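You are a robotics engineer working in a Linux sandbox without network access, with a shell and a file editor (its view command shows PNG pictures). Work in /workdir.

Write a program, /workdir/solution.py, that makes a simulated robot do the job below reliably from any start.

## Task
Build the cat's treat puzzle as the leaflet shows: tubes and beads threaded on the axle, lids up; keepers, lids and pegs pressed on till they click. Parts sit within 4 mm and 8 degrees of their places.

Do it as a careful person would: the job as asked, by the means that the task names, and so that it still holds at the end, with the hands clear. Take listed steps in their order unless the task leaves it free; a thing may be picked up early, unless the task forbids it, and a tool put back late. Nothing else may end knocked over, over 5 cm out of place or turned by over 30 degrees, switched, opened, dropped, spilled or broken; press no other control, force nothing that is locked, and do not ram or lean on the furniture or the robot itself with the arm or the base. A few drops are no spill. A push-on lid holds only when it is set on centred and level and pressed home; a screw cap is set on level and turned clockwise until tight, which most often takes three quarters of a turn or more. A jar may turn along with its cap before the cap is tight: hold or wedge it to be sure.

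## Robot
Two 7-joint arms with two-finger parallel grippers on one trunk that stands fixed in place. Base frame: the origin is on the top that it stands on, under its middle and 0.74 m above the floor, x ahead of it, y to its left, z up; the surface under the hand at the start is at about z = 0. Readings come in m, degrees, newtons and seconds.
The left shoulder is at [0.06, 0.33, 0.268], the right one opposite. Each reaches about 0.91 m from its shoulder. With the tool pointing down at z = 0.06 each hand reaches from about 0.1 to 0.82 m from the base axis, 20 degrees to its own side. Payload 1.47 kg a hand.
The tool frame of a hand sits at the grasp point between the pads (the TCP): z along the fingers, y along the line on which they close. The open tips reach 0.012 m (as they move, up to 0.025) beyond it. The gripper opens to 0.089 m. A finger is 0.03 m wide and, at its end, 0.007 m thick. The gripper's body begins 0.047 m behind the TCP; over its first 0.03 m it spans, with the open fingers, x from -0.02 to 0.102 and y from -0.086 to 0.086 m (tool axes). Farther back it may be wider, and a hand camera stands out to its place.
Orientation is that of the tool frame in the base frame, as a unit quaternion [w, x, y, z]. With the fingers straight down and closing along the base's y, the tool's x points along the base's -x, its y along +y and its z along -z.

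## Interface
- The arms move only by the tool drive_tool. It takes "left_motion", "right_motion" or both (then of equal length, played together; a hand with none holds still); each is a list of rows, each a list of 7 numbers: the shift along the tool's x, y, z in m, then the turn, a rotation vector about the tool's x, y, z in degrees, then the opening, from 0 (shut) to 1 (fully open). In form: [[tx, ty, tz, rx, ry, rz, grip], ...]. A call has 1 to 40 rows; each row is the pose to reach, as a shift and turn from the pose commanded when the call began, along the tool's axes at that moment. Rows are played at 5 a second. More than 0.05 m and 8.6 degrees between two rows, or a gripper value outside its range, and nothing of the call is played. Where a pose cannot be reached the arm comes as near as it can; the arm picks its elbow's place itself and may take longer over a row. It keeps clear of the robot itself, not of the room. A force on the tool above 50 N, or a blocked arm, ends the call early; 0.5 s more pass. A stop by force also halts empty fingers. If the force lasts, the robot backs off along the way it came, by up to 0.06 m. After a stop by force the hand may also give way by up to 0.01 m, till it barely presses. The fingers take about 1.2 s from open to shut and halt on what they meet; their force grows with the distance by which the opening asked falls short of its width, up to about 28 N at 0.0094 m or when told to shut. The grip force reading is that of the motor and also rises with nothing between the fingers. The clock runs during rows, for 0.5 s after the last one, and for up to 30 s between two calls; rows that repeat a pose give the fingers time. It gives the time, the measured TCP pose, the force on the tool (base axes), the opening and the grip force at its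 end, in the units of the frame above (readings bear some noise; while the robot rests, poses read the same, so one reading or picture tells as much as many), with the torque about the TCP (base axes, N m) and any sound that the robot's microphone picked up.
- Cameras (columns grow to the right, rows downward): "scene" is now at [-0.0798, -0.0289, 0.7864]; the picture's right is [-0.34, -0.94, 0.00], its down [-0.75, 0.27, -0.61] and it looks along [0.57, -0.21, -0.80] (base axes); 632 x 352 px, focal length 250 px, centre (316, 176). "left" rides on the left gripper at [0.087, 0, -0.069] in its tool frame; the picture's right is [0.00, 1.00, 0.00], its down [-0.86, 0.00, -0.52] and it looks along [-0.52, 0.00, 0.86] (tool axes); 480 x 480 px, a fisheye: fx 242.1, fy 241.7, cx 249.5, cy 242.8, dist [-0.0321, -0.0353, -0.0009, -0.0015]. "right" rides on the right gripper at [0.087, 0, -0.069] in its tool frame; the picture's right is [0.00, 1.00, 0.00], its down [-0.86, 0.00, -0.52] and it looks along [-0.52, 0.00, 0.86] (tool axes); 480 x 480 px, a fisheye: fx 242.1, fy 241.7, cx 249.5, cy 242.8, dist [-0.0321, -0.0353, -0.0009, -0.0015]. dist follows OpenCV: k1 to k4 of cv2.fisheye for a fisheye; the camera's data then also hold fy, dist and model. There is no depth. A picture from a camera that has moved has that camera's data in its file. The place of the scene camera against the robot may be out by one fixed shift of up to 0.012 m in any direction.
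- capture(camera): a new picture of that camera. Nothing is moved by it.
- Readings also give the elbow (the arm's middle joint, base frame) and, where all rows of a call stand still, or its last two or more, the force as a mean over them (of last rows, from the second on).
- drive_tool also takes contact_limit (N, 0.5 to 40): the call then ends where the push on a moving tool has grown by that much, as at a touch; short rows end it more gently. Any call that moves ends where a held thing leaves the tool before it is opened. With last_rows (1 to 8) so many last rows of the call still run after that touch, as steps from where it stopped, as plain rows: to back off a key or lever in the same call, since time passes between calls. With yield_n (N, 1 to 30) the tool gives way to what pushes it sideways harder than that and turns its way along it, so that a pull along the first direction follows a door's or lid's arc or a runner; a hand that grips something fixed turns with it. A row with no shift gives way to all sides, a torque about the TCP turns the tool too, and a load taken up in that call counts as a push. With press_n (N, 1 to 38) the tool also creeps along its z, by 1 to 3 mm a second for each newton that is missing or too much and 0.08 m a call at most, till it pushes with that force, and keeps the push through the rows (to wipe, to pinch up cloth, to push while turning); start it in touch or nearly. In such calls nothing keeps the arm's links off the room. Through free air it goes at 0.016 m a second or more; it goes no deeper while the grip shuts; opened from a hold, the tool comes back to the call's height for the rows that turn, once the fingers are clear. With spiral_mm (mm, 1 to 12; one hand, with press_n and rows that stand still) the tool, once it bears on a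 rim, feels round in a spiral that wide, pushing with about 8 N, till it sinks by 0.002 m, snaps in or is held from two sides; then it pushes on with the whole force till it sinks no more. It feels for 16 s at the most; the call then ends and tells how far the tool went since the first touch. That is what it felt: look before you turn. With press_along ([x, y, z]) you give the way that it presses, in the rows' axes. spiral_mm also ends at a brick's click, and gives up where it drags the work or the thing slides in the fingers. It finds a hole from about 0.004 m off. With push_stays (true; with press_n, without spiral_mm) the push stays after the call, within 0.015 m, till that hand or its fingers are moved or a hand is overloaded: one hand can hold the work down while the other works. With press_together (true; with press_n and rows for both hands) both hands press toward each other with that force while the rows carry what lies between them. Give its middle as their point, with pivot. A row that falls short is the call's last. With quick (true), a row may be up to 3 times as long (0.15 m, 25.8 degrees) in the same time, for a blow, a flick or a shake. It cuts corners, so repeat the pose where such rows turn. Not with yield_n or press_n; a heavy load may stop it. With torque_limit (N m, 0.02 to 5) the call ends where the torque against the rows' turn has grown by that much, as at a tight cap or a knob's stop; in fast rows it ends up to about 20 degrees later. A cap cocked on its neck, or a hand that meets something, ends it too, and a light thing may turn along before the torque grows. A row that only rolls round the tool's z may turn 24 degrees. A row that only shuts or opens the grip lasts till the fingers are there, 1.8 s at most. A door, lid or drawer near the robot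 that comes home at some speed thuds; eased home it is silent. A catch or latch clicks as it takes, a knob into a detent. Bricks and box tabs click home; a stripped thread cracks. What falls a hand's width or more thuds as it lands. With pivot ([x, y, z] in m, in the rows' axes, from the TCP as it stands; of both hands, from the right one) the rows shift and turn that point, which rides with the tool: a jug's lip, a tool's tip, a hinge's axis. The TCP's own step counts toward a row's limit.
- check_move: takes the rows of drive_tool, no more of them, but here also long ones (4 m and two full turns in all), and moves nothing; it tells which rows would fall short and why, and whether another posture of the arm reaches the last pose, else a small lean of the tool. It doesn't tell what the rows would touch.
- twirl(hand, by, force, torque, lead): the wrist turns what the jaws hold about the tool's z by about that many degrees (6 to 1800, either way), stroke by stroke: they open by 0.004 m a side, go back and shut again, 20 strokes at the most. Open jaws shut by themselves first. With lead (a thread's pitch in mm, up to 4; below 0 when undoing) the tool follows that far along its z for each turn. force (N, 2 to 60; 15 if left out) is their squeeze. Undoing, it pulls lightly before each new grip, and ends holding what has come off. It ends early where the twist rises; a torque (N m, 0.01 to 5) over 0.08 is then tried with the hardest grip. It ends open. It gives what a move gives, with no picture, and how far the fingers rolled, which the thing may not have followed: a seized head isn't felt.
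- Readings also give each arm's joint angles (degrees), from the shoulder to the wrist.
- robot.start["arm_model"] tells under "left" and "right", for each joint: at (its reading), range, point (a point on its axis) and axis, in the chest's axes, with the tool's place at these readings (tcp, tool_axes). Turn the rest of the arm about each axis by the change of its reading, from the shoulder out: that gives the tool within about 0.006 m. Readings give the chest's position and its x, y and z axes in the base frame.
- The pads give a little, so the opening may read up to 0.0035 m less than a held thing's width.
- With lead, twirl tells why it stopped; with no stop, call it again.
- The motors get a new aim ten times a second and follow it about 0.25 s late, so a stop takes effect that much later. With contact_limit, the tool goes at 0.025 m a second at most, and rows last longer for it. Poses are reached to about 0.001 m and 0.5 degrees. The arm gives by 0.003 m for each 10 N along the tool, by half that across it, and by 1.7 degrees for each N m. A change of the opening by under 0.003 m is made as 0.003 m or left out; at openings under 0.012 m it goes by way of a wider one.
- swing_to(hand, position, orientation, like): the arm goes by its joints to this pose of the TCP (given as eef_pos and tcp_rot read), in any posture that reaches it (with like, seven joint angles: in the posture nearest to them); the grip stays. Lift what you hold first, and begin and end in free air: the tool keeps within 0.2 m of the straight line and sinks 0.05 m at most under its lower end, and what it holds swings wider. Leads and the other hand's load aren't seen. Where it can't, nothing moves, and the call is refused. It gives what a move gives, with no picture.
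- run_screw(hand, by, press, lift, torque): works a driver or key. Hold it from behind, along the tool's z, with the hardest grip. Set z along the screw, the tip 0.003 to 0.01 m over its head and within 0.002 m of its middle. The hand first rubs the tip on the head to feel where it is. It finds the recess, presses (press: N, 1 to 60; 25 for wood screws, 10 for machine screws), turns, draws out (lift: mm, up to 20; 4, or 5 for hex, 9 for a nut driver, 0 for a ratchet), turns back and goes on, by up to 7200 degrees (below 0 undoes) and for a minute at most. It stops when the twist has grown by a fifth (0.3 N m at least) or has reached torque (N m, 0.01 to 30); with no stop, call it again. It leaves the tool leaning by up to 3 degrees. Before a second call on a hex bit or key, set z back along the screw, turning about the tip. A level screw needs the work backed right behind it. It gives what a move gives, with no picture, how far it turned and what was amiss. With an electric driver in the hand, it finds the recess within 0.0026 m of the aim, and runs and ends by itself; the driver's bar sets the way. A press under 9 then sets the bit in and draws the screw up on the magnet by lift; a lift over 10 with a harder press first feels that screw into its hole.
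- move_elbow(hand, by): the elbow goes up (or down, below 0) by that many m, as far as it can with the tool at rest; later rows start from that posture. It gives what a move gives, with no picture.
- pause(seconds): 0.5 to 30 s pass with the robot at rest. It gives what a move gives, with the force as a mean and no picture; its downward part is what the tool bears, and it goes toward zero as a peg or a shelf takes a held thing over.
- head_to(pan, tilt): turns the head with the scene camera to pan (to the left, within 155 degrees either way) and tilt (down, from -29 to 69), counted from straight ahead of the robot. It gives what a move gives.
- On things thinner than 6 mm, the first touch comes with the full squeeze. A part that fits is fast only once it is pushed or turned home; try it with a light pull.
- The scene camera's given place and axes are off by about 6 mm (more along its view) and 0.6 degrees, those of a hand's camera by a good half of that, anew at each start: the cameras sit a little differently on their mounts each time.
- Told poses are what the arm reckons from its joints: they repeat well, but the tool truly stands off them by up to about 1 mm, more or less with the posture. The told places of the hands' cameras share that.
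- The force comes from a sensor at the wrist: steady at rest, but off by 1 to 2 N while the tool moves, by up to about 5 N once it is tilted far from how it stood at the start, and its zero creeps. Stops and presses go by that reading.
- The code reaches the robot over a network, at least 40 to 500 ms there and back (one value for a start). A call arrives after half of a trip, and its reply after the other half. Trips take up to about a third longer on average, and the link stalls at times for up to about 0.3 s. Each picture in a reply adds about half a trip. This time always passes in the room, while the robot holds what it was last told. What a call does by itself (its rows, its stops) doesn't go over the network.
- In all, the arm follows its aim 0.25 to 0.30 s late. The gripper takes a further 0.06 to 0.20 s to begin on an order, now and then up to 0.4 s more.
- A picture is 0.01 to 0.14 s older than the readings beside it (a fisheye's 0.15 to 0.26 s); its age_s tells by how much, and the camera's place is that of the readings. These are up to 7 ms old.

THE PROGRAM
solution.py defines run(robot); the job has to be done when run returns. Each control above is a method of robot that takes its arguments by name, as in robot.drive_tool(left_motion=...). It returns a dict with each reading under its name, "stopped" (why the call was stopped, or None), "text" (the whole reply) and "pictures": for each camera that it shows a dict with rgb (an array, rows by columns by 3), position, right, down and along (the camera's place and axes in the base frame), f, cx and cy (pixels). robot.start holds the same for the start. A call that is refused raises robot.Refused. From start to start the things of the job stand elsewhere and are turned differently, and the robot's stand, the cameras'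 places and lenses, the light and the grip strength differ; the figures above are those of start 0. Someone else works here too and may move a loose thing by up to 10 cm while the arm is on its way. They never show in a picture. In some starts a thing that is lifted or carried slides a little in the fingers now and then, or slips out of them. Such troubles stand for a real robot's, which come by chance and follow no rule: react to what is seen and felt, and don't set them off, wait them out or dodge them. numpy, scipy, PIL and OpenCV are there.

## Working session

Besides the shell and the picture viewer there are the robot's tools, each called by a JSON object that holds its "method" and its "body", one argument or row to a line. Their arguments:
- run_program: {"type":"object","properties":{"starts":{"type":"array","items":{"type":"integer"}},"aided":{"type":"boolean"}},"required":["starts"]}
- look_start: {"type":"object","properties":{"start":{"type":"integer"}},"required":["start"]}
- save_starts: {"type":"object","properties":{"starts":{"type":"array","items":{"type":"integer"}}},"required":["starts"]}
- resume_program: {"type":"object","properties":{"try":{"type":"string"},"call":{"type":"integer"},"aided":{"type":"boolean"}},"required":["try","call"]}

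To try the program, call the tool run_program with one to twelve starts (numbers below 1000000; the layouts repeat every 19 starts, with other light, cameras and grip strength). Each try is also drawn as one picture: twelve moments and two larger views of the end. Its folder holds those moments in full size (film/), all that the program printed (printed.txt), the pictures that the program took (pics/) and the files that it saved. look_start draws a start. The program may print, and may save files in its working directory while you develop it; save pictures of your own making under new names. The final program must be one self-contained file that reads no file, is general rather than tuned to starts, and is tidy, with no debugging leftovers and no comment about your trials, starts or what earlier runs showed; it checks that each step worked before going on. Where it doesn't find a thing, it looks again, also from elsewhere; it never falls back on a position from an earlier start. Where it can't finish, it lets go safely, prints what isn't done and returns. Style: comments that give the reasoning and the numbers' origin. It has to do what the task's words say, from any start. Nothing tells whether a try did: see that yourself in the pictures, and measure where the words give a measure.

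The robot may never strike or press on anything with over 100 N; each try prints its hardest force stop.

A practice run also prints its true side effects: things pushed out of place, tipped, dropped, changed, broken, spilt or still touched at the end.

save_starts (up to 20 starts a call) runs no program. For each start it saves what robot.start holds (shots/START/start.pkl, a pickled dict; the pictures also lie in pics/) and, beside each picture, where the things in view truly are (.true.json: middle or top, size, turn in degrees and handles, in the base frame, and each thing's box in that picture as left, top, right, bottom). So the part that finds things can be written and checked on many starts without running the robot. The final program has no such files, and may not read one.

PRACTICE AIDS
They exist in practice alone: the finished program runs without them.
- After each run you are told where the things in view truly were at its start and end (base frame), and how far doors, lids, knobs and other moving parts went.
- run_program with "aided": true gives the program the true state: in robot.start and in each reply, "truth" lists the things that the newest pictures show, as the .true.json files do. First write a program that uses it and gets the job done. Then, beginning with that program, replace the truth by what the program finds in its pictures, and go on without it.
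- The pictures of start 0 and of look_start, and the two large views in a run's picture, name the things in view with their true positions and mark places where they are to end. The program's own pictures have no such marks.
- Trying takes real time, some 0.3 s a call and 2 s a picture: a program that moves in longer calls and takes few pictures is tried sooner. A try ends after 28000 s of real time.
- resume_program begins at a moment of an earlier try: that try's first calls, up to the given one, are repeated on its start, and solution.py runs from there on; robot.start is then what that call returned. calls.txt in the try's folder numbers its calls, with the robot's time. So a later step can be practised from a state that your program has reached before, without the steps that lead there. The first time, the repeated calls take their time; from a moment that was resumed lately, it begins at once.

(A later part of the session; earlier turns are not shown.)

```bash
cd /workdir/dev; sed -n 481,997p job.py
```

```text
    @staticmethod
    def upright_slide(view, pose):
        """An upright's outline is much the same at any height in the fingers. But along the edges of the face
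        that the camera sees, the dark fingers show down to where its top is, less 2 mm for the slanting view."""
        x = 20 * np.sign((pose.inverse() * view.eye.p)[0])
        lines = np.array([[(x, y, z) for z in range(130, 70, -1)] for y in (-6.8, 6.8, 0)]) * MM
        white = whiteness(view.sample(view.project(pose * lines)))
        return max(np.flatnonzero(white[:2].min(0) < white[2, -1] - 1), default=0) * MM

    def check_load(self, hand, view):
        """A load may slide down in the fingers; believe it where that fits the picture clearly better.
        A tall one has to be set down and taken afresh if it fits nowhere or hangs by its last 12 mm,
        and so has the threaded axle if it can have touched the ground."""
        load, overlap = hand.load, hand.overlap()
        least = self.upright_slide(view, load.pose) if load.part is UPRIGHT else 0
        frame = standing(hand.pose.p, heading(hand.pose))
        fits = [refine(load.part.patches, [view], load.pose.shifted(-drop * Z), (0.3, 0.3, 0.5, 0, 0.5, 0), frame, (3, 2))
                for drop in np.arange(least, max(overlap, least + 0.001), 0.002)]
        pose, match = likeliest(fits)
        if match < max(0.3, 0.1 + 1.1 * fits[0][1]):
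            pose, match = load.pose.shifted(-least * Z), fits[0][1]
        slid = load.pose.p[2] - pose.p[2] > (0.012 if load is self.train else overlap - 0.012)
        askew = load.part.height > 0.04 and overlap > 0.01 and (match < 0.3 or slid)
        load.pose = load.pose.shifted((0.008 - overlap) * Z) if askew else pose
        hand.in_hand = hand.pose.inverse() * load.pose
        if askew:
            if load.part is UPRIGHT:
                load.taken_from = self.free_spot(hand)
            raise Mishap(f"the {load.part.name} has slid in the fingers")

    def holding(self, hand, pose):
        """The hand's pose that puts its load at pose."""
        return pose * hand.in_hand.inverse()

    def let_go(self, hand, spare=0.018):
        rise, hand.load = hand.overlap() + 0.03, None
        hand.grip(hand.width + spare)
        hand.move(hand.pose.shifted(rise * Z), step=0.02)

    def set_down(self, hand, pose):
        """By feel, since the load may hang higher or lower in the fingers than it is taken to."""
        self.travel(hand, self.holding(hand, pose).shifted(0.04 * Z))
        hand.touch(self.holding(hand, pose).shifted(-0.05 * Z))
        hand.load.pose = Pose([*hand.load.pose.p[:2], pose.p[2]], pose.R)
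        self.let_go(hand)

    def free_spot(self, hand, *takers):
        """The nearest place with 15 mm of room for the load, for the hand that sets it down,
        and for the takers: (hand, hold) pairs that are to pick it up there."""
        thing, users = hand.load, [(hand, hand.in_hand.inverse()), *takers]
        points, width = self.clutter(hand, thing), max(thing.part.width, hand.width)
        best = -np.inf, thing.taken_from
        for spot in sorted(self.spots, key=lambda spot: np.linalg.norm(spot - thing.pose.p)):
            poses = [standing(spot, yaw) for yaw in range(0, 360, 20)]
            for pose in sorted(poses, key=lambda pose: sum(abs(user.roll(pose * hold)) ** 2 for user, hold in users)):
                room = self.clearance(thing.part.solids, [pose, pose.shifted(0.04 * Z)], points)
                for user, hold in users:
                    if room > best[0]:
                        room = min(room, self.room(user, pose * hold, width + 0.018, width, points))
                if room > 0.015:
                    return pose
                best = max(best, (room, pose), key=lambda option: option[0])
        return best[1]

    # ------------------------------------------------------------ fitting parts to the base

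    def carry_over(self, seat, gap):
        """Bring the right hand's load to gap above its seat, wherever the base is by then."""
        hand = self.right
        for _ in range(4):
            self.travel(hand, self.holding(hand, self.base.pose * seat).shifted((gap + 0.03) * Z))
            view = self.look(hand)
            self.check_load(hand, view)
            if self.check_base(hand, view) < 0.005:
                return
        raise Mishap("the base's place stays in doubt")

    def above(self, seat):
        return self.right.load.pose.p[2] - (self.base.pose * seat).p[2]

    def lower(self, seat, gap, snug):
        """Put the load into its seat, whose rim is gap higher. It is in once it gets within snug,
        which in a deep seat allows for a slide in the fingers that doesn't show."""
        hand = self.right
        self.carry_over(seat, gap)
        for offset in FEEL[:7]:
            aim = self.holding(hand, self.base.pose * seat).shifted(np.r_[offset * 0.0018, 0])
            # The arm overshoots by half a millimetre the way it goes, so the last stages all go straight down.
            hand.move(aim.shifted((gap + 0.02) * Z), step=0.01)
            hand.touch(aim.shifted(-0.006 * Z), step=0.0025)
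            if self.above(seat) > snug:
                self.check_load(hand, self.look(hand))
            if snug < self.above(seat) < gap - 0.004:
                self.press(9, self.above(seat))
            if self.above(seat) < snug:
                return
            hand.move(hand.pose.shifted((gap + 0.004 - self.above(seat)) * Z), step=0.005)
        raise Mishap(f"the {hand.load.part.name} doesn't go in")

    def press(self, force, depth):
        """Push down until a click, at most with this force and this far."""
        hand = self.right
        start, idle = hand.pose, hand.force
        inward = unit((hand.shoulder - start.p) * (1, 1, 0))
        for _ in range(18):
            push, sunk = hand.force - idle, start.p[2] - hand.pose.p[2]
            if hand.clicked or push[2] > force or sunk > depth or hand.reply["stopped"] and push[2] > 15:
                break
            # Under load the arm gives outwards by 0.4 of what it gives upwards; what is left is steered out.
            astray = 0.6 * (start.p - hand.pose.p) + 0.12 * MM * push
            lean = Rotation.from_matrix(start.R @ hand.pose.R.T).as_rotvec(degrees=True)
            shift = astray * (1, 1, 0) + 0.0022 * (0.35 * inward * (push[2] > 2) - Z)
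            hand.steer(Pose(hand.aim.p + shift, turn(lean, 0.6) @ hand.aim.R))
        hand.steer(hand.pose)

    def click_home(self, thing, seat, gap, snug):
        """Set the load on its seat and press it till it clicks: in the grip as far as friction holds, then with
        shut fingers. One that doesn't click sits askew, and is taken off again."""
        hand = self.right
        self.lower(seat, gap, snug)
        self.press(37, self.above(seat) + 0.001)
        self.settle(thing, seat)
        if not hand.clicked:
            hand.grip(0)
            top = tool(thing.pose.p + (thing.part.height + fingertips(0)[0, 2]) * Z, heading(hand.pose))
            hand.move(top.shifted((snug + 0.012) * Z), step=0.01)
            hand.touch(top.shifted(-0.002 * Z), step=0.002)
            self.press(42, snug + 0.003)
            hand.move(top.shifted(0.04 * Z), step=0.02)
        if not hand.clicked:
            try:
                self.pick(hand, thing, thing.holds(heading(hand.pose), (0,)))
            finally:
                thing.seat = None
            raise Mishap(f"the {thing.part.name} didn't click")

    def settle(self, thing, seat):
        thing.seat, thing.pose = seat, self.base.pose * seat
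        self.let_go(self.right, spare=0.014)

    def confirm(self, thing):
        view = self.look(self.right)
        self.check_base(self.right, view)
        pose, match = thing.part.check(view, thing.pose)
        if match < 0.4 or np.linalg.norm(pose.p - thing.pose.p) > 0.004:
            thing.seat, thing.known = None, False
            raise Mishap(f"the {thing.part.name} doesn't sit in its place")

    def pocket_side(self, thing):
        """+1 if the upright's pocket opens towards its y. From above, the pocket is at least
        a third darker than its back wall; where neither side is, the upright stands on its head."""
        pose = self.right.nearest(looking(thing.pose.p + UPRIGHT.height * Z, 0.16, wrap(thing.pose.yaw, 180)))
        view = self.look(self.right, pose)
        pose, match = UPRIGHT.check(view, thing.pose)
        thing.known = match > 0.55
        if not thing.known:
            raise Mishap("the upright is not where it seemed to be")
        thing.pose = pose
        line = np.array([(x, y, 128) for x in range(-3, 4) for y in np.arange(4.5, 8, 0.5)]) * MM
        shade = [darkness(view.sample(view.project(pose * (line * (1, side, 1))))).mean() for side in (1, -1)]
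        if abs(shade[0] - shade[1]) < 0.2:
            thing.part, thing.pose = UPENDED[UPRIGHT], standing(pose.p, pose.yaw + 90)
            raise Mishap("the upright stands on its head")
        return 1 if shade[0] > shade[1] else -1

    def fit_upright(self):
        thing = max(self.loose(UPRIGHT), key=lambda thing: thing.home.p[0])
        self.stand_up(thing)
        thing.pose = standing(thing.pose.p, wrap(thing.pose.yaw, 180))
        # It goes in with its y along the base's x, so one with the pocket towards y belongs at the base's -x end.
        end = -self.pocket_side(thing)
        if any(other.part is UPRIGHT and other.seat and other.seat.p[0] * end > 0 for other in self.kit):
            end, thing.pose = -end, standing(thing.pose.p, thing.pose.yaw + 180)
        self.take_by(self.right, thing, [UPRIGHT.hold(0, pitch) for pitch in UPRIGHT.pitches])
        # Left with its foot in the holder, it would drag the whole mat along.
        self.check_load(self.right, self.look(self.right, self.right.pose.shifted(0.03 * Z)))
        seat = standing(SOCKET * (end, 1, 1), -90)
        self.lower(seat, 0.026, 0.01)
        self.settle(thing, seat)
        self.confirm(thing)

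    def fit_keeper(self, end):
        thing = self.loose(KEEPER)[0]
        self.take(self.right, thing, 90)
        self.click_home(thing, standing(SOCKET * (end, 1, 0) + 0.1363 * Z), 0.007, 0.004)

    def fit_lid(self, part):
        thing = min(self.loose(LID), key=lambda thing: np.linalg.norm(thing.pose.p - self.right.shoulder))
        self.take(self.right, thing, 90, pitches=(0,))
        self.click_home(thing, self.train.seat.shifted((self.tube_places[part], 0, 0.0814)), 0.007, 0.004)

    def fit_peg(self, stud):
        thing = self.loose(PEG)[0]
        self.take(self.right, thing, 0)
        self.click_home(thing, standing(stud, -90), 0.01, 0.0085)

    def fit_cup(self):
        thing = self.loose(CUP)[0]
        self.take(self.right, thing, 0)
        seat = standing(RING, -90)
        self.lower(seat, 0.007, 0.003)
        self.settle(thing, seat)
        self.confirm(thing)

    # ------------------------------------------------------------ threading

    def axle_tip(self):
        return self.axle.pose * AXLE_TIP

    def sight_axle(self):
        """From either side of the bench's line, measure the last part on the axle, and the axle itself,
        which can only slide and swivel in the left hand's grip."""
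        if not self.left.load:
            raise Mishap("the left hand has lost the axle")
        tip = self.axle_tip()
        views = [self.look(self.right, looking(tip * (-0.04, side, 0), 0.19, self.bench.yaw)) for side in (0.03, -0.07)]
        for thing in self.threaded[-1:]:
            # A bead hangs on the axle and rides along with it, so it is looked for further on as well.
            pose, match = likeliest(refine(thing.part.patches, views, thing.pose.shifted(slid * tip.R[:, 0]),
                                           (4, 4, 0, 0, 0, 6), reaches=(9, 4, 2)) for slid in (0, -0.016, -0.033, 0.016))
            if match < 0.35:
                raise Mishap(f"the {thing.part.name} is not to be seen on the axle")
            thing.pose, thing.known = pose, True
        pose, match = refine(AXLE.patches, views, self.axle.pose, (4, 0.5, 0.3, 0, 0.6, 1),
                             Pose(self.left.pose.p, tip.R), reaches=(12, 6, 3, 2))
        if match < 0.5:
            raise Mishap("the axle's tip is not to be seen")
        self.axle.pose, self.left.in_hand = pose, self.left.pose.inverse() * pose
        return views

    def cradle_axle(self):
        """Only from its cradles, with 35 mm standing out, can the axle be taken by its very end.
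        One that lies otherwise is laid back first, 6 mm further out than it was, by a hold with room at both places."""
        axle = self.axle
        if not axle.known:
            self.survey(self.left, axle.pose.p, [axle])
        rests = axle.home.inverse() * axle.pose * np.array([(-0.07, 0, 0), (0.07, 0, 0)])
        if abs(rests[:, 1]).max() > 0.004 or abs(rests[0, 0] + 0.08) > 0.02:
            axle.part, axle.pose = STRAY_AXLE, axle.pose.shifted(axle.part.line - STRAY_AXLE.line)
            cradled, plans = axle.home * Pose(AXLE.line - STRAY_AXLE.line - 0.006 * X), []
            for along, hand in product((40, -35, 20, -20, 0, -100, 104), self.free_hands(axle)):
                hold, points = STRAY_AXLE.hold(0, 0).shifted(along * MM * X), self.surroundings(hand, axle)
                here, there = (self.room(hand, pose * hold, 0.019, 0.01, points) for pose in (axle.pose, cradled))
                plans.append((min(here, there + 0.005, 0.003), hand, hold))
            _, hand, hold = max(plans, key=lambda plan: plan[0])
            self.pick(hand, axle, [hold])
            self.set_down(hand, cradled)
        axle.part, axle.pose = AXLE, standing([*axle.pose.p[:2], MAT], axle.pose.yaw)

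    def present_axle(self):
        """The left hand holds the axle by its last 24 mm, just above the tubes' bores. Its tip starts 2 mm higher,
        since it droops in the grip until it rests in the first tube."""
        left, line = self.left, self.bench * Pose(HUB + 0.0026 * Z, turn(Y, 0.5)) * AXLE_TIP.inverse()
        if not left.load:
            self.cradle_axle()
            self.pick(left, self.axle, self.axle.holds(0))
            left.move(left.pose.shifted(0.03 * Z), step=0.008)
        self.travel(left, self.holding(left, line))
        try:
            self.sight_axle()
        except Mishap:
            # It has swivelled down in the fingers, so it is laid on the top and taken afresh.
            self.set_down(left, standing([*line.p[:2], TOP], line.yaw))
            self.axle.known = False
            raise
        left.move(self.holding(left, line), step=0.003)

    def thread(self, free):
        """Push the right hand's load on until free of the axle shows behind it."""
        hand, thing, tip = self.right, self.right.load, self.axle_tip()
        bore, length = BORES[thing.part]
        way, rise = tip.R[:, 0], tip.R[2, 0]

        def at(depth, offset=(0, 0)):
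            """The hand's pose with the load's front this far on."""
            middle = tip * (depth - length / 2, *offset)
            middle[2] = max(tip.p[2] + offset[1] + rise * max(depth - length / 2, 0), bore.p[2] + 0.0003)
            return self.holding(hand, standing(middle, tip.yaw) * bore.inverse())
        self.travel(hand, at(-0.018))
        self.check_load(hand, self.look(hand))
        hand.move(at(-0.011), step=0.003)
        hand.move(at(-0.004), step=0.003)
        idle = hand.force
        # Pressing and sliding at once would drag the tip along, so each try is a straight peck.
        for offset in FEEL * 0.0018:
            hand.steer(at(-0.003, offset))
            for depth in (0.002, 0.0045, 0.007):
                hand.steer(at(depth, offset))
                blocked = (idle - hand.force) @ way > 3
                if blocked:
                    hand.steer(at(-0.003, offset))
                    break
            if not blocked:
                break
        else:
            raise Mishap(f"the {thing.part.name} doesn't go on the axle")
        jams = 0
        for depth in np.linspace(0.007, length + free, int((length + free) / 0.008) + 1)[1:]:
            push = tip.R.T @ (hand.force - idle)
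            offset = offset + 0.25 * MM * push[1:]
            # Sliding takes 6 N at most. A part that is held askew jams, but squares itself once the fingers let it.
            if push[0] < -8:
                jams += 1
                hand.steer(hand.pose)
                hand.grip(thing.part.width + 0.004)
                hand.grip(0)
            if jams > 3:
                hand.steer(at(-0.018, offset))
                raise Mishap(f"the {thing.part.name} jams on the axle")
            hand.steer(at(depth, offset))
        hand.steer(hand.pose)
        self.let_go(hand, spare=0.012)
        self.threaded.append(thing)
        # It has shoved the others along.
        front = -np.inf
        for ahead in self.threaded[::-1]:
            bore, length = BORES[ahead.part]
            back = (tip.inverse() * (ahead.pose * bore.p))[0] - length / 2
            ahead.pose = ahead.pose.shifted(max(0, front - back) * self.bench.R[:, 0])
            front = max(front, back) + length
        if thing.part in TUBES:
            thing.pose = standing([*thing.pose.p[:2], TOP], tip.yaw)

    def thread_tube(self, part, free):
        """The tube is first stood on the bench, in line with the axle and 22 mm short of its tip."""
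        thing, ready = self.loose(part)[0], self.bench * Pose((-0.05, 0, 0))
        self.stand_up(thing)
        if np.linalg.norm(thing.pose.p - ready.p) > 0.012 or abs(wrap(thing.pose.yaw - ready.yaw, 180)) > 15:
            hand = self.right if self.left.load else self.left
            self.take(hand, thing, ready.yaw, (0, -15, -30, -40))
            self.set_down(hand, ready)
        if not self.threaded:
            self.present_axle()
        views = self.sight_axle()
        pose, match = likeliest(refine(part.patches, views, standing(thing.pose.p, thing.pose.yaw + by), (4, 4, 0, 0, 0, 8))
                                for by in (0, -10, 10))
        if match > 0.7:
            thing.pose = pose
        self.pick(self.right, thing, thing.holds(ready.yaw, (-20,))[:1])
        self.right.move(self.right.pose.shifted(0.002 * Z))
        self.thread(free)

    def thread_bead(self):
        """Taken with the hand leaning by 45 degrees one way and held leaning the other way, its bore lies level."""
        thing = self.loose(BEAD)[0]
        self.sight_axle()
        self.find_again(thing)
        self.take(self.right, thing, self.bench.yaw - (180 if thing.part is BEAD else 0))
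        self.thread(0.026)

    def advance_axle(self):
        """Push the axle 33 mm further through its parts, to make room for the last tube."""
        self.bench = self.bench * Pose((-0.033, 0, 0))
        self.left.move(self.left.pose.shifted(-0.033 * self.bench.R[:, 0]), step=0.003)

    def centre_axle(self):
        """The parts take 206 of the axle's 235 mm. The right hand holds them back while the left one
        shifts its grip and pushes the axle on until 14.5 mm stand out at either end."""
        left, last, along = self.left, self.threaded[-1], self.bench.R[:, 0]

        def lacking():
            return 0.0145 + 0.028 - (self.axle_tip().inverse() * last.pose.p)[0]
        self.pick(self.right, last, last.holds(self.bench.yaw, (-20,))[:1])
        by, left.load = lacking(), None
        left.grip(0.02)
        left.move(left.pose.shifted(max(by, 0) * along), step=0.004)
        left.grip(0)
        left.load, left.in_hand = self.axle, left.pose.inverse() * self.axle.pose
        left.move(left.pose.shifted(-by * along), step=0.003)
        self.let_go(self.right, spare=0.012)
        self.sight_axle()
        if abs(lacking()) > 0.002:
            raise Mishap("the axle doesn't stand out evenly")

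    def free_axle(self):
        """From here on the axle and its parts count as one."""
        left, away = self.left, 0.015 * self.bench.R[:, 0]
        self.train.pose = self.train.home = standing([*self.axle.pose.p[:2], TOP], self.axle_tip().yaw)
        self.train.known = True
        for thing in self.threaded + [self.axle]:
            thing.known = False
        left.load = None
        left.grip(0.03)
        left.move(left.pose.shifted(away), left.pose.shifted(away + 0.1 * Z), step=0.02)

    def hang_axle(self):
        seat = Pose(SOCKET[1] * Y + (AXLE_HEIGHT - 0.0005) * Z - HUB)
        if not self.train.known:
            self.track_down(self.train)
            self.space_tubes(0.075)
        self.take(self.right, self.train, self.bench.yaw)
        # The tubes hang 64 mm below the axle, so the base is first checked while they are still above the uprights.
        self.carry_over(seat, 0.07)
        self.lower(seat, 0.024, 0.005)
        self.settle(self.train, seat)

    def measure_tubes(self, hand):
        """Their places along the axle, whether that hangs in the uprights or lies in the tubes on the top."""
        train = self.train
        if train.seat:
            views = [self.look(hand, looking(train.pose * (HUB - 0.03 * Y), 0.2, self.base.pose.yaw - 90))]
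            self.check_base(hand, views[0])
        else:
            views = self.examine(train)
        for (part, place), patch in zip(TUBES.items(), TRAIN.patches):
            pose, match = likeliest(refine([patch], views, train.pose * Pose(out * place * X), (4, 0.5, 0.5, 3, 0, 0),
                                           train.pose * Pose(HUB)) for out in np.arange(0, 0.04, 0.01))
            if match < 0.4:
                raise Mishap(f"the {part.name} is not to be seen on the axle")
            self.tube_places[part] = 0.075 * place + (train.pose.inverse() * (pose * HUB))[0]

    def space_tubes(self, pitch):
        """Slide the tube that is furthest from its place, until all are within 2 mm."""
        train = self.train
        hand = self.right if train.seat else self.free_hands(train)[0]
        for _ in range(5):
            self.measure_tubes(hand)
            part = max(TUBES, key=lambda part: abs(TUBES[part] * pitch - self.tube_places[part]))
            by = TUBES[part] * pitch - self.tube_places[part]
            if abs(by) < 0.002:
                return
            thing = Thing(part, train.pose * Pose(self.tube_places[part] * X))
            grasps = [tool(thing.pose.p + 0.075 * Z, thing.pose.yaw + half) for half in (0, 180)]
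            grasp, hand.opening = min(grasps, key=lambda grasp: abs(hand.roll(grasp) - 20)), 0.058
            self.travel(hand, grasp.shifted(0.06 * Z))
            self.close_on(hand, thing, grasp)
            hand.steer(hand.aim.shifted(by * train.pose.R[:, 0]))
            self.let_go(hand)
        raise Mishap("the tubes don't stay in their places")

    # ------------------------------------------------------------ the leaflet's steps

    def put_back(self, hand):
        """Take the hand clear of what it was doing. What it has to set down for that is looked at afresh."""
        thing = hand.load
        if thing is self.axle and self.threaded:
            # Pushed on until its middle lies between the tubes, it stays balanced on them.
            middle = np.mean([tube.pose.p for tube in self.threaded if tube.part in TUBES], 0)
            hand.move(hand.pose.shifted(self.bench.R[:, 0] * ((middle - thing.pose.p) @ self.bench.R[:, 0])), step=0.004)
            return self.free_axle()
        if thing in self.threaded:
            return self.let_go(hand, spare=0.012)
        if hand.pose.p[2] < 0.22:
            hand.follow([hand.pose.shifted(0.05 * Z)], step=0.01)
        if thing:
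            self.set_down(hand, thing.taken_from)
            thing.known = False

    def inspect(self):
        """A last look at the whole puzzle, from before either end of the axle."""
        hand, base = self.right, self.base.pose
        views = [self.look(hand, hand.nearest(looking(base * (x, 0, 0.05), 0.25, base.yaw - 90))) for x in (0.07, -0.07)]
        self.check_base(hand, views[1])
        for thing in filter(lambda thing: thing.seat and thing is not self.train, self.kit):
            pose, match = likeliest(thing.part.check(view, thing.pose) for view in views)
            if match < 0.3 or np.linalg.norm(pose.p - thing.pose.p) > 0.005:
                raise Mishap(f"the {thing.part.name} doesn't show in its place")

    def retire(self):
        for hand in self.right, self.left:
            self.put_back(hand)
            self.travel(hand, hand.rest)

    def attempt(self, step, *args):
        """Whether the step worked within ten goes. Each starts with empty hands, but for the axle being threaded."""
        for again in range(10):
            try:
                for hand in (self.right, self.left) if again else ():
                    if not (hand.load and hand.load.part is AXLE):
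                        self.put_back(hand)
                step(*args)
                return True
            except Exception as mishap:
                print(f"{step.__name__}: {mishap}")
        return False

    def set_out(self, hand, around, things):
        if not hand.mount.any():
            self.calibrate(hand)
        self.survey(hand, around, things)

    def steps(self):
        """The work in the leaflet's order. The axle is threaded from the purple end, so that orange ends up at its tip."""
        return [("finding the parts on the right", self.set_out, self.right, RIGHT_SIDE, self.kit[:len(RIGHT_KIT)]),
                ("finding the parts on the left", self.set_out, self.left, LEFT_SIDE, self.kit[len(RIGHT_KIT):-1]),
                ("finding room to thread", self.lay_out_bench),
                ("first upright", self.fit_upright),
                ("second upright", self.fit_upright),
                ("purple tube", self.thread_tube, PURPLE, 0.045),
                ("first bead", self.thread_bead),
                ("green tube", self.thread_tube, GREEN, 0.045),
                ("second bead", self.thread_bead),
                ("pushing the axle on", self.advance_axle),
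                ("orange tube", self.thread_tube, ORANGE, 0.003),
                ("centring the axle", self.centre_axle),
                ("letting go of the axle", self.free_axle),
                ("hanging the axle", self.hang_axle),
                ("spacing the tubes", self.space_tubes, TUBE_PITCH),
                ("first keeper", self.fit_keeper, -1),
                ("second keeper", self.fit_keeper, 1),
                *((f"lid on the {part.name}", self.fit_lid, part) for part in (ORANGE, GREEN, PURPLE)),
                *((f"peg {number}", self.fit_peg, stud) for number, stud in enumerate(STUDS, 1)),
                ("cup", self.fit_cup),
                ("finding all parts in their places at the end", self.inspect)]


def run(robot):
    job = Job(robot)
    for hand in job.left, job.right:
        job.attempt(hand.swing, hand.rest)
    steps = job.steps()
    while steps and job.attempt(*steps[0][1:]):
        steps.pop(0)
    if not job.attempt(job.retire):
        print("The hands are not clear.")
    print("Not done: " + ", ".join(step[0] for step in steps) if steps else "The puzzle is built.")
```

{"method": "run_program", "body": {
  "starts": [59,60,61,62,63,64,65,66],
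  "aided": true
}}

```text
start 59: the program ran to its end; ended at 1458 s after 711 calls; force stops 0; side effects: none; picture: runs/056_start59/film.png
truly, at the start (base frame, m): cat puzzle base middle [0.5, -0.199, 0.021], turned 105.0 degrees; upright middle [0.45, -0.628, 0.072], turned 96.0 degrees; upright middle [0.529, -0.62, 0.072], turned -84.0 degrees; axle middle [0.564, 0.045, 0.023], turned 9.0 degrees; orange treat tube middle [0.552, 0.124, 0.052], turned 99.0 degrees; green treat tube middle [0.453, 0.109, 0.052], turned 99.0 degrees; purple treat tube middle [0.651, 0.139, 0.052], turned 99.0 degrees; spacer bead middle [0.64, -0.619, 0.018], turned 96.0 degrees; spacer bead middle [0.634, -0.559, 0.018], turned 96.0 degrees; paw cup middle [0.624, -0.469, 0.025], turned 96.0 degrees; axle keeper middle [0.443, -0.559, 0.016], turned 96.0 degrees; axle keeper middle [0.522, -0.55, 0.016], turned 96.0 degrees; tube lid middle [0.637, 0.228, 0.015], turned 99.0 degrees; tube lid middle [0.538, 0.213, 0.015], turned 99.0 degrees; tube lid middle [0.439, 0.198, 0.015], turned 99.0 degrees; maze peg middle [0.427, -0.505, 0.03], turned 96.0 degrees
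truly, at the end (base frame, m): cat puzzle base middle [0.5, -0.199, 0.021], turned 104.0 degrees; upright middle [0.481, -0.323, 0.079], turned 104.0 degrees; upright middle [0.423, -0.1, 0.079], turned -76.0 degrees; orange treat tube middle [0.471, -0.284, 0.104], turned 105.0 degrees; green treat tube middle [0.452, -0.21, 0.104], turned 105.0 degrees; purple treat tube middle [0.433, -0.135, 0.104], turned 105.0 degrees; spacer bead middle [0.443, -0.174, 0.124], turned -165.0 degrees; spacer bead middle [0.462, -0.247, 0.124], turned 15.0 degrees; paw cup middle [0.526, -0.09, 0.032], turned 110.0 degrees; axle keeper middle [0.423, -0.1, 0.144], turned 104.0 degrees; axle keeper middle [0.481, -0.323, 0.144], turned 104.0 degrees; tube lid middle [0.433, -0.135, 0.148], turned -76.0 degrees; tube lid middle [0.452, -0.21, 0.148], turned -75.0 degrees; tube lid middle [0.471, -0.284, 0.148], turned 106.0 degrees; maze peg middle [0.553, -0.26, 0.037], turned 111.0 degrees; maze peg middle [0.572, -0.206, 0.037], turned 113.0 degrees
1458 The puzzle is built.
1458 end 711 calls 90 pics

start 60: the program ran to its end; ended at 4501 s after 1975 calls; force stops 0; side effects: none; picture: runs/056_start60/film.png
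truly, at the start (base frame, m): cat puzzle base middle [0.53, -0.244, 0.021], turned 92.0 degrees; upright middle [0.445, -0.635, 0.072], turned 90.0 degrees; upright middle [0.525, -0.635, 0.072], turned -90.0 degrees; axle middle [0.567, 0.022, 0.023], turned -3.0 degrees; orange treat tube middle [0.57, 0.102, 0.052], turned 87.0 degrees; green treat tube middle [0.471, 0.106, 0.052], turned 87.0 degrees; purple treat tube middle [0.67, 0.097, 0.052], turned 87.0 degrees; spacer bead middle [0.635, -0.645, 0.018], turned 90.0 degrees; spacer bead middle [0.635, -0.585, 0.018], turned 90.0 degrees; paw cup middle [0.635, -0.495, 0.025], turned 90.0 degrees; axle keeper middle [0.445, -0.565, 0.016], turned 90.0 degrees; axle keeper middle [0.525, -0.565, 0.016], turned 90.0 degrees; tube lid middle [0.674, 0.187, 0.015], turned 87.0 degrees; tube lid middle [0.574, 0.192, 0.015], turned 87.0 degrees; tube lid middle [0.474, 0.196, 0.015], turned 87.0 degrees; maze peg middle [0.435, -0.51, 0.03], turned 90.0 degrees
truly, at the end (base frame, m): cat puzzle base middle [0.53, -0.244, 0.021], turned 92.0 degrees; upright middle [0.484, -0.36, 0.079], turned -88.0 degrees; upright middle [0.477, -0.13, 0.079], turned -89.0 degrees; axle middle [0.338, 0.263, 0.063], turned -79.0 degrees; orange treat tube middle [0.352, 0.189, 0.044], turned 102.0 degrees; green treat tube middle [0.338, 0.264, 0.044], turned 101.0 degrees; purple treat tube middle [0.323, 0.338, 0.044], turned 101.0 degrees; spacer bead middle [0.331, 0.301, 0.062], turned -169.0 degrees; spacer bead middle [0.345, 0.226, 0.062], turned -169.0 degrees; paw cup middle [0.635, -0.495, 0.025], turned 90.0 degrees; axle keeper middle [0.445, -0.565, 0.016], turned 90.0 degrees; axle keeper middle [0.524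, -0.565, 0.016], turned 90.0 degrees; tube lid middle [0.674, 0.187, 0.015], turned 87.0 degrees; tube lid middle [0.574, 0.192, 0.015], turned 87.0 degrees; tube lid middle [0.474, 0.196, 0.015], turned 87.0 degrees; maze peg middle [0.435, -0.51, 0.03], turned 90.0 degrees
252 fit_upright: the upright slipped out of the fingers
553 fit_upright: not found: upright
853 fit_upright: not found: upright
1156 fit_upright: not found: upright
1276 fit_upright: the upright had to be moved first
2189 hang_axle: the threaded axle doesn't go in
2443 hang_axle: the threaded axle doesn't go in
2682 hang_axle: the threaded axle has slid in the fingers
2941 hang_axle: the threaded axle doesn't go in
3190 hang_axle: the threaded axle doesn't go in
3439 hang_axle: the threaded axle doesn't go in
3694 hang_axle: the threaded axle doesn't go in
3942 hang_axle: the threaded axle has slid in the fingers
4199 hang_axle: the threaded axle doesn't go in
4456 hang_axle: the threaded axle doesn't go in
4501 Not done: hanging the axle, spacing the tubes, first keeper, second keeper, lid on the orange tube, lid on the green tube, lid on the purple tube, peg 1, peg 2, peg 3, peg 4, cup, finding all parts in their places at the end
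4501 end 1975 calls 342 pics

start 61: the program ran to its end; ended at 1396 s after 695 calls; force stops 0; side effects: none; picture: runs/056_start61/film.png
truly, at the start (base frame, m): cat puzzle base middle [0.554, -0.227, 0.021], turned 76.0 degrees; upright middle [0.445, -0.634, 0.072], turned 89.0 degrees; upright middle [0.525, -0.636, 0.072], turned -91.0 degrees; axle middle [0.568, 0.029, 0.023], turned 3.0 degrees; orange treat tube middle [0.564, 0.109, 0.052], turned 93.0 degrees; green treat tube middle [0.464, 0.103, 0.052], turned 93.0 degrees; purple treat tube middle [0.664, 0.114, 0.052], turned 93.0 degrees; spacer bead middle [0.634, -0.649, 0.018], turned 89.0 degrees; spacer bead middle [0.636, -0.589, 0.018], turned 89.0 degrees; paw cup middle [0.638, -0.499, 0.025], turned 89.0 degrees; axle keeper middle [0.447, -0.564, 0.016], turned 89.0 degrees; axle keeper middle [0.527, -0.566, 0.016], turned 89.0 degrees; tube lid middle [0.659, 0.204, 0.015], turned 93.0 degrees; tube lid middle [0.559, 0.199, 0.015], turned 93.0 degrees; tube lid middle [0.459, 0.193, 0.015], turned 93.0 degrees; maze peg middle [0.438, -0.509, 0.03], turned 89.0 degrees
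truly, at the end (base frame, m): cat puzzle base middle [0.554, -0.227, 0.021], turned 76.0 degrees; upright middle [0.478, -0.326, 0.079], turned 76.0 degrees; upright middle [0.533, -0.103, 0.079], turned -104.0 degrees; orange treat tube middle [0.488, -0.287, 0.104], turned 77.0 degrees; green treat tube middle [0.506, -0.214, 0.104], turned 77.0 degrees; purple treat tube middle [0.523, -0.14, 0.104], turned 77.0 degrees; spacer bead middle [0.497, -0.251, 0.124], turned -13.0 degrees; paw cup middle [0.627, -0.141, 0.032], turned 75.0 degrees; axle keeper middle [0.533, -0.103, 0.144], turned 76.0 degrees; axle keeper middle [0.478, -0.326, 0.144], turned 76.0 degrees; tube lid middle [0.523, -0.14, 0.148], turned -103.0 degrees; tube lid middle [0.506, -0.214, 0.148], turned -101.0 degrees; tube lid middle [0.488, -0.287, 0.148], turned 77.0 degrees; maze peg middle [0.571, -0.305, 0.037], turned 74.0 degrees; maze peg middle [0.614, -0.266, 0.037], turned 75.0 degrees; maze peg middle [0.591, -0.359, 0.037], turned 74.0 degrees
1396 The puzzle is built.
1396 end 695 calls 89 pics

start 62: the program ran to its end; ended at 1129 s after 491 calls; force stops 0; side effects: none; picture: runs/056_start62/film.png
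truly, at the start (base frame, m): cat puzzle base middle [0.565, -0.232, 0.021], turned 107.0 degrees; upright middle [0.452, -0.643, 0.072], turned 92.0 degrees; upright middle [0.532, -0.64, 0.072], turned -88.0 degrees; axle middle [0.557, 0.047, 0.023], turned -2.0 degrees; orange treat tube middle [0.559, 0.127, 0.052], turned 88.0 degrees; green treat tube middle [0.459, 0.13, 0.052], turned 88.0 degrees; purple treat tube middle [0.659, 0.124, 0.052], turned 88.0 degrees; spacer bead middle [0.642, -0.647, 0.018], turned 92.0 degrees; spacer bead middle [0.64, -0.587, 0.018], turned 92.0 degrees; paw cup middle [0.638, -0.497, 0.025], turned 92.0 degrees; axle keeper middle [0.45, -0.573, 0.016], turned 92.0 degrees; axle keeper middle [0.53, -0.571, 0.016], turned 92.0 degrees; tube lid middle [0.662, 0.214, 0.015], turned 88.0 degrees; tube lid middle [0.562, 0.217, 0.015], turned 88.0 degrees; tube lid middle [0.462, 0.22, 0.015], turned 88.0 degrees; maze peg middle [0.438, -0.518, 0.03], turned 92.0 degrees
truly, at the end (base frame, m): cat puzzle base middle [0.565, -0.232, 0.021], turned 107.0 degrees; upright middle [0.55, -0.356, 0.079], turned 107.0 degrees; upright middle [0.483, -0.136, 0.079], turned -73.0 degrees; axle middle [0.322, 0.25, 0.063], turned -80.0 degrees; orange treat tube middle [0.334, 0.179, 0.044], turned 100.0 degrees; green treat tube middle [0.321, 0.253, 0.044], turned 100.0 degrees; purple treat tube middle [0.309, 0.327, 0.044], turned 100.0 degrees; spacer bead middle [0.327, 0.216, 0.062], turned 10.0 degrees; spacer bead middle [0.315, 0.29, 0.062], turned -170.0 degrees; paw cup middle [0.637, -0.497, 0.025], turned 92.0 degrees; axle keeper middle [0.45, -0.573, 0.016], turned 92.0 degrees; axle keeper middle [0.529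, -0.57, 0.016], turned 92.0 degrees; tube lid middle [0.662, 0.214, 0.015], turned 88.0 degrees; tube lid middle [0.562, 0.217, 0.015], turned 88.0 degrees; tube lid middle [0.462, 0.22, 0.015], turned 88.0 degrees; maze peg middle [0.438, -0.518, 0.03], turned 92.0 degrees
933 centre_axle: the axle doesn't stand out evenly
958 centre_axle: the axle slipped out of the fingers
964 centre_axle: the left arm was stopped on its way
992 centre_axle: the axle slipped out of the fingers
1013 centre_axle: the axle slipped out of the fingers
1034 centre_axle: the axle slipped out of the fingers
1056 centre_axle: the axle slipped out of the fingers
1077 centre_axle: the axle slipped out of the fingers
1098 centre_axle: the axle slipped out of the fingers
1119 centre_axle: the axle slipped out of the fingers
1129 Not done: centring the axle, letting go of the axle, hanging the axle, spacing the tubes, first keeper, second keeper, lid on the orange tube, lid on the green tube, lid on the purple tube, peg 1, peg 2, peg 3, peg 4, cup, finding all parts in their places at the end
1129 end 491 calls 66 pics

start 63: the program ran to its end; ended at 1750 s after 731 calls; force stops 0; side effects: none; picture: runs/056_start63/film.png
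truly, at the start (base frame, m): cat puzzle base middle [0.495, -0.232, 0.021], turned 86.0 degrees; upright middle [0.454, -0.633, 0.072], turned 93.0 degrees; upright middle [0.534, -0.629, 0.072], turned -87.0 degrees; axle middle [0.549, 0.039, 0.023], turned 3.0 degrees; orange treat tube middle [0.545, 0.119, 0.052], turned 93.0 degrees; green treat tube middle [0.445, 0.114, 0.052], turned 93.0 degrees; purple treat tube middle [0.645, 0.124, 0.052], turned 93.0 degrees; spacer bead middle [0.645, -0.634, 0.018], turned 93.0 degrees; spacer bead middle [0.642, -0.574, 0.018], turned 93.0 degrees; paw cup middle [0.637, -0.484, 0.025], turned 93.0 degrees; axle keeper middle [0.451, -0.563, 0.016], turned 93.0 degrees; axle keeper middle [0.531, -0.559, 0.016], turned 93.0 degrees; tube lid middle [0.64, 0.214, 0.015], turned 93.0 degrees; tube lid middle [0.54, 0.209, 0.015], turned 93.0 degrees; tube lid middle [0.44, 0.203, 0.015], turned 93.0 degrees; maze peg middle [0.438, -0.509, 0.03], turned 93.0 degrees
truly, at the end (base frame, m): cat puzzle base middle [0.495, -0.232, 0.021], turned 86.0 degrees; upright middle [0.437, -0.343, 0.079], turned 86.0 degrees; upright middle [0.454, -0.113, 0.079], turned -94.0 degrees; orange treat tube middle [0.441, -0.301, 0.104], turned 86.0 degrees; green treat tube middle [0.446, -0.225, 0.104], turned 86.0 degrees; purple treat tube middle [0.451, -0.149, 0.104], turned 86.0 degrees; spacer bead middle [0.443, -0.264, 0.124], turned 176.0 degrees; spacer bead middle [0.449, -0.188, 0.124], turned 176.0 degrees; paw cup middle [0.554, -0.134, 0.032], turned 89.0 degrees; axle keeper middle [0.454, -0.113, 0.144], turned 86.0 degrees; axle keeper middle [0.437, -0.343, 0.144], turned 86.0 degrees; tube lid middle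 [0.451, -0.149, 0.148], turned -92.0 degrees; tube lid middle [0.446, -0.225, 0.148], turned -95.0 degrees; tube lid middle [0.441, -0.301, 0.148], turned 86.0 degrees; maze peg middle [0.526, -0.306, 0.037], turned 90.0 degrees; maze peg middle [0.561, -0.26, 0.037], turned 89.0 degrees
1750 The puzzle is built.
1750 end 731 calls 92 pics

start 64: the program ran to its end; ended at 2084 s after 855 calls; force stops 0; side effects: none; picture: runs/056_start64/film.png
truly, at the start (base frame, m): cat puzzle base middle [0.541, -0.233, 0.021], turned 94.0 degrees; upright middle [0.445, -0.635, 0.072], turned 90.0 degrees; upright middle [0.525, -0.635, 0.072], turned -90.0 degrees; axle middle [0.562, 0.033, 0.023], turned -5.0 degrees; orange treat tube middle [0.57, 0.113, 0.052], turned 85.0 degrees; green treat tube middle [0.47, 0.123, 0.052], turned 85.0 degrees; purple treat tube middle [0.669, 0.104, 0.052], turned 85.0 degrees; spacer bead middle [0.635, -0.645, 0.018], turned 90.0 degrees; spacer bead middle [0.635, -0.585, 0.018], turned 90.0 degrees; paw cup middle [0.635, -0.495, 0.025], turned 90.0 degrees; axle keeper middle [0.445, -0.565, 0.016], turned 90.0 degrees; axle keeper middle [0.525, -0.565, 0.016], turned 90.0 degrees; tube lid middle [0.678, 0.193, 0.015], turned 85.0 degrees; tube lid middle [0.578, 0.203, 0.015], turned 85.0 degrees; tube lid middle [0.479, 0.212, 0.015], turned 85.0 degrees; maze peg middle [0.435, -0.51, 0.03], turned 90.0 degrees
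truly, at the end (base frame, m): cat puzzle base middle [0.541, -0.233, 0.021], turned 94.0 degrees; upright middle [0.5, -0.351, 0.079], turned 94.0 degrees; upright middle [0.483, -0.121, 0.079], turned -86.0 degrees; orange treat tube middle [0.497, -0.311, 0.104], turned 94.0 degrees; green treat tube middle [0.492, -0.236, 0.104], turned 94.0 degrees; purple treat tube middle [0.486, -0.159, 0.104], turned 94.0 degrees; paw cup middle [0.585, -0.129, 0.032], turned 94.0 degrees; axle keeper middle [0.5, -0.351, 0.144], turned 94.0 degrees; axle keeper middle [0.483, -0.121, 0.144], turned 94.0 degrees; tube lid middle [0.486, -0.159, 0.148], turned 94.0 degrees; tube lid middle [0.492, -0.236, 0.148], turned 95.0 degrees; tube lid middle [0.497, -0.311, 0.148], turned 94.0 degrees; maze peg middle [0.582, -0.302, 0.037], turned 53.0 degrees; maze peg middle [0.611, -0.251, 0.037], turned 9.0 degrees; maze peg middle [0.618, -0.347, 0.037], turned 94.0 degrees; maze peg middle [0.575, -0.206, 0.037], turned 95.0 degrees
160 fit_upright: the upright is not where it seemed to be
768 thread_bead: the bead slipped out of the fingers
1636 fit_peg: the peg has slid in the fingers
1785 fit_peg: the peg slipped out of the fingers
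2084 The puzzle is built.
2084 end 855 calls 114 pics

start 65: the program ran to its end; ended at 1769 s after 780 calls; force stops 0; side effects: none; picture: runs/056_start65/film.png
truly, at the start (base frame, m): cat puzzle base middle [0.517, -0.2, 0.021], turned 94.0 degrees; upright middle [0.445, -0.635, 0.072], turned 90.0 degrees; upright middle [0.525, -0.635, 0.072], turned -90.0 degrees; axle middle [0.547, 0.021, 0.023], turned -1.0 degrees; orange treat tube middle [0.548, 0.101, 0.052], turned 89.0 degrees; green treat tube middle [0.448, 0.102, 0.052], turned 89.0 degrees; purple treat tube middle [0.648, 0.1, 0.052], turned 89.0 degrees; spacer bead middle [0.635, -0.645, 0.018], turned 90.0 degrees; spacer bead middle [0.635, -0.585, 0.018], turned 90.0 degrees; paw cup middle [0.635, -0.495, 0.025], turned 90.0 degrees; axle keeper middle [0.445, -0.565, 0.016], turned 90.0 degrees; axle keeper middle [0.525, -0.565, 0.016], turned 90.0 degrees; tube lid middle [0.649, 0.19, 0.015], turned 89.0 degrees; tube lid middle [0.549, 0.191, 0.015], turned 89.0 degrees; tube lid middle [0.449, 0.192, 0.015], turned 89.0 degrees; maze peg middle [0.435, -0.51, 0.03], turned 90.0 degrees
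truly, at the end (base frame, m): cat puzzle base middle [0.517, -0.201, 0.021], turned 94.0 degrees; upright middle [0.474, -0.318, 0.079], turned 94.0 degrees; upright middle [0.46, -0.089, 0.079], turned -86.0 degrees; orange treat tube middle [0.472, -0.279, 0.104], turned -86.0 degrees; green treat tube middle [0.468, -0.204, 0.104], turned 94.0 degrees; purple treat tube middle [0.463, -0.128, 0.104], turned 94.0 degrees; spacer bead middle [0.47, -0.242, 0.124], turned -176.0 degrees; spacer bead middle [0.465, -0.166, 0.124], turned 4.0 degrees; paw cup middle [0.562, -0.097, 0.032], turned 93.0 degrees; axle keeper middle [0.46, -0.089, 0.144], turned 94.0 degrees; axle keeper middle [0.474, -0.318, 0.144], turned 94.0 degrees; tube lid middle [0.463, -0.128, 0.148], turned 94.0 degrees; tube lid middle [0.468, -0.204, 0.148], turned 94.0 degrees; tube lid middle [0.472, -0.279, 0.148], turned 94.0 degrees; maze peg middle [0.557, -0.27, 0.037], turned 94.0 degrees; maze peg middle [0.586, -0.22, 0.037], turned 93.0 degrees
748 thread_tube: the orange tube slipped out of the fingers
830 thread_tube: the orange tube had to be moved first
1769 The puzzle is built.
1769 end 780 calls 99 pics

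start 66: the program ran to its end; ended at 1567 s after 777 calls; force stops 0; side effects: none; picture: runs/056_start66/film.png
truly, at the start (base frame, m): cat puzzle base middle [0.538, -0.211, 0.021], turned 70.0 degrees; upright middle [0.449, -0.631, 0.072], turned 92.0 degrees; upright middle [0.529, -0.629, 0.072], turned -88.0 degrees; axle middle [0.541, 0.043, 0.023], turned -8.0 degrees; orange treat tube middle [0.552, 0.122, 0.052], turned 82.0 degrees; green treat tube middle [0.453, 0.135, 0.052], turned 82.0 degrees; purple treat tube middle [0.651, 0.109, 0.052], turned 82.0 degrees; spacer bead middle [0.639, -0.635, 0.018], turned 92.0 degrees; spacer bead middle [0.637, -0.575, 0.018], turned 92.0 degrees; paw cup middle [0.634, -0.485, 0.025], turned 92.0 degrees; axle keeper middle [0.446, -0.561, 0.016], turned 92.0 degrees; axle keeper middle [0.526, -0.559, 0.016], turned 92.0 degrees; tube lid middle [0.663, 0.198, 0.015], turned 82.0 degrees; tube lid middle [0.564, 0.211, 0.015], turned 82.0 degrees; tube lid middle [0.465, 0.224, 0.015], turned 82.0 degrees; maze peg middle [0.435, -0.506, 0.03], turned 92.0 degrees
truly, at the end (base frame, m): cat puzzle base middle [0.537, -0.211, 0.021], turned 70.0 degrees; upright middle [0.452, -0.303, 0.079], turned 70.0 degrees; upright middle [0.529, -0.086, 0.079], turned -110.0 degrees; orange treat tube middle [0.464, -0.268, 0.104], turned 71.0 degrees; green treat tube middle [0.49, -0.195, 0.104], turned 71.0 degrees; purple treat tube middle [0.516, -0.122, 0.104], turned 71.0 degrees; spacer bead middle [0.503, -0.157, 0.124], turned -19.0 degrees; spacer bead middle [0.477, -0.232, 0.124], turned -19.0 degrees; paw cup middle [0.62, -0.134, 0.032], turned 73.0 degrees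; axle keeper middle [0.529, -0.086, 0.144], turned 70.0 degrees; axle keeper middle [0.452, -0.303, 0.144], turned 70.0 degrees; tube lid middle [0.516, -0.122, 0.148], turned 70.0 degrees; tube lid middle [0.49, -0.195, 0.148], turned 70.0 degrees; tube lid middle [0.464, -0.268, 0.148], turned 70.0 degrees; maze peg middle [0.547, -0.291, 0.038], turned 73.0 degrees; maze peg middle [0.593, -0.257, 0.037], turned 72.0 degrees
771 centre_axle: the axle doesn't stand out evenly
1167 fit_lid: the lid is not where it seemed to be, or out of reach
1567 The puzzle is built.
1567 end 777 calls 96 pics
```

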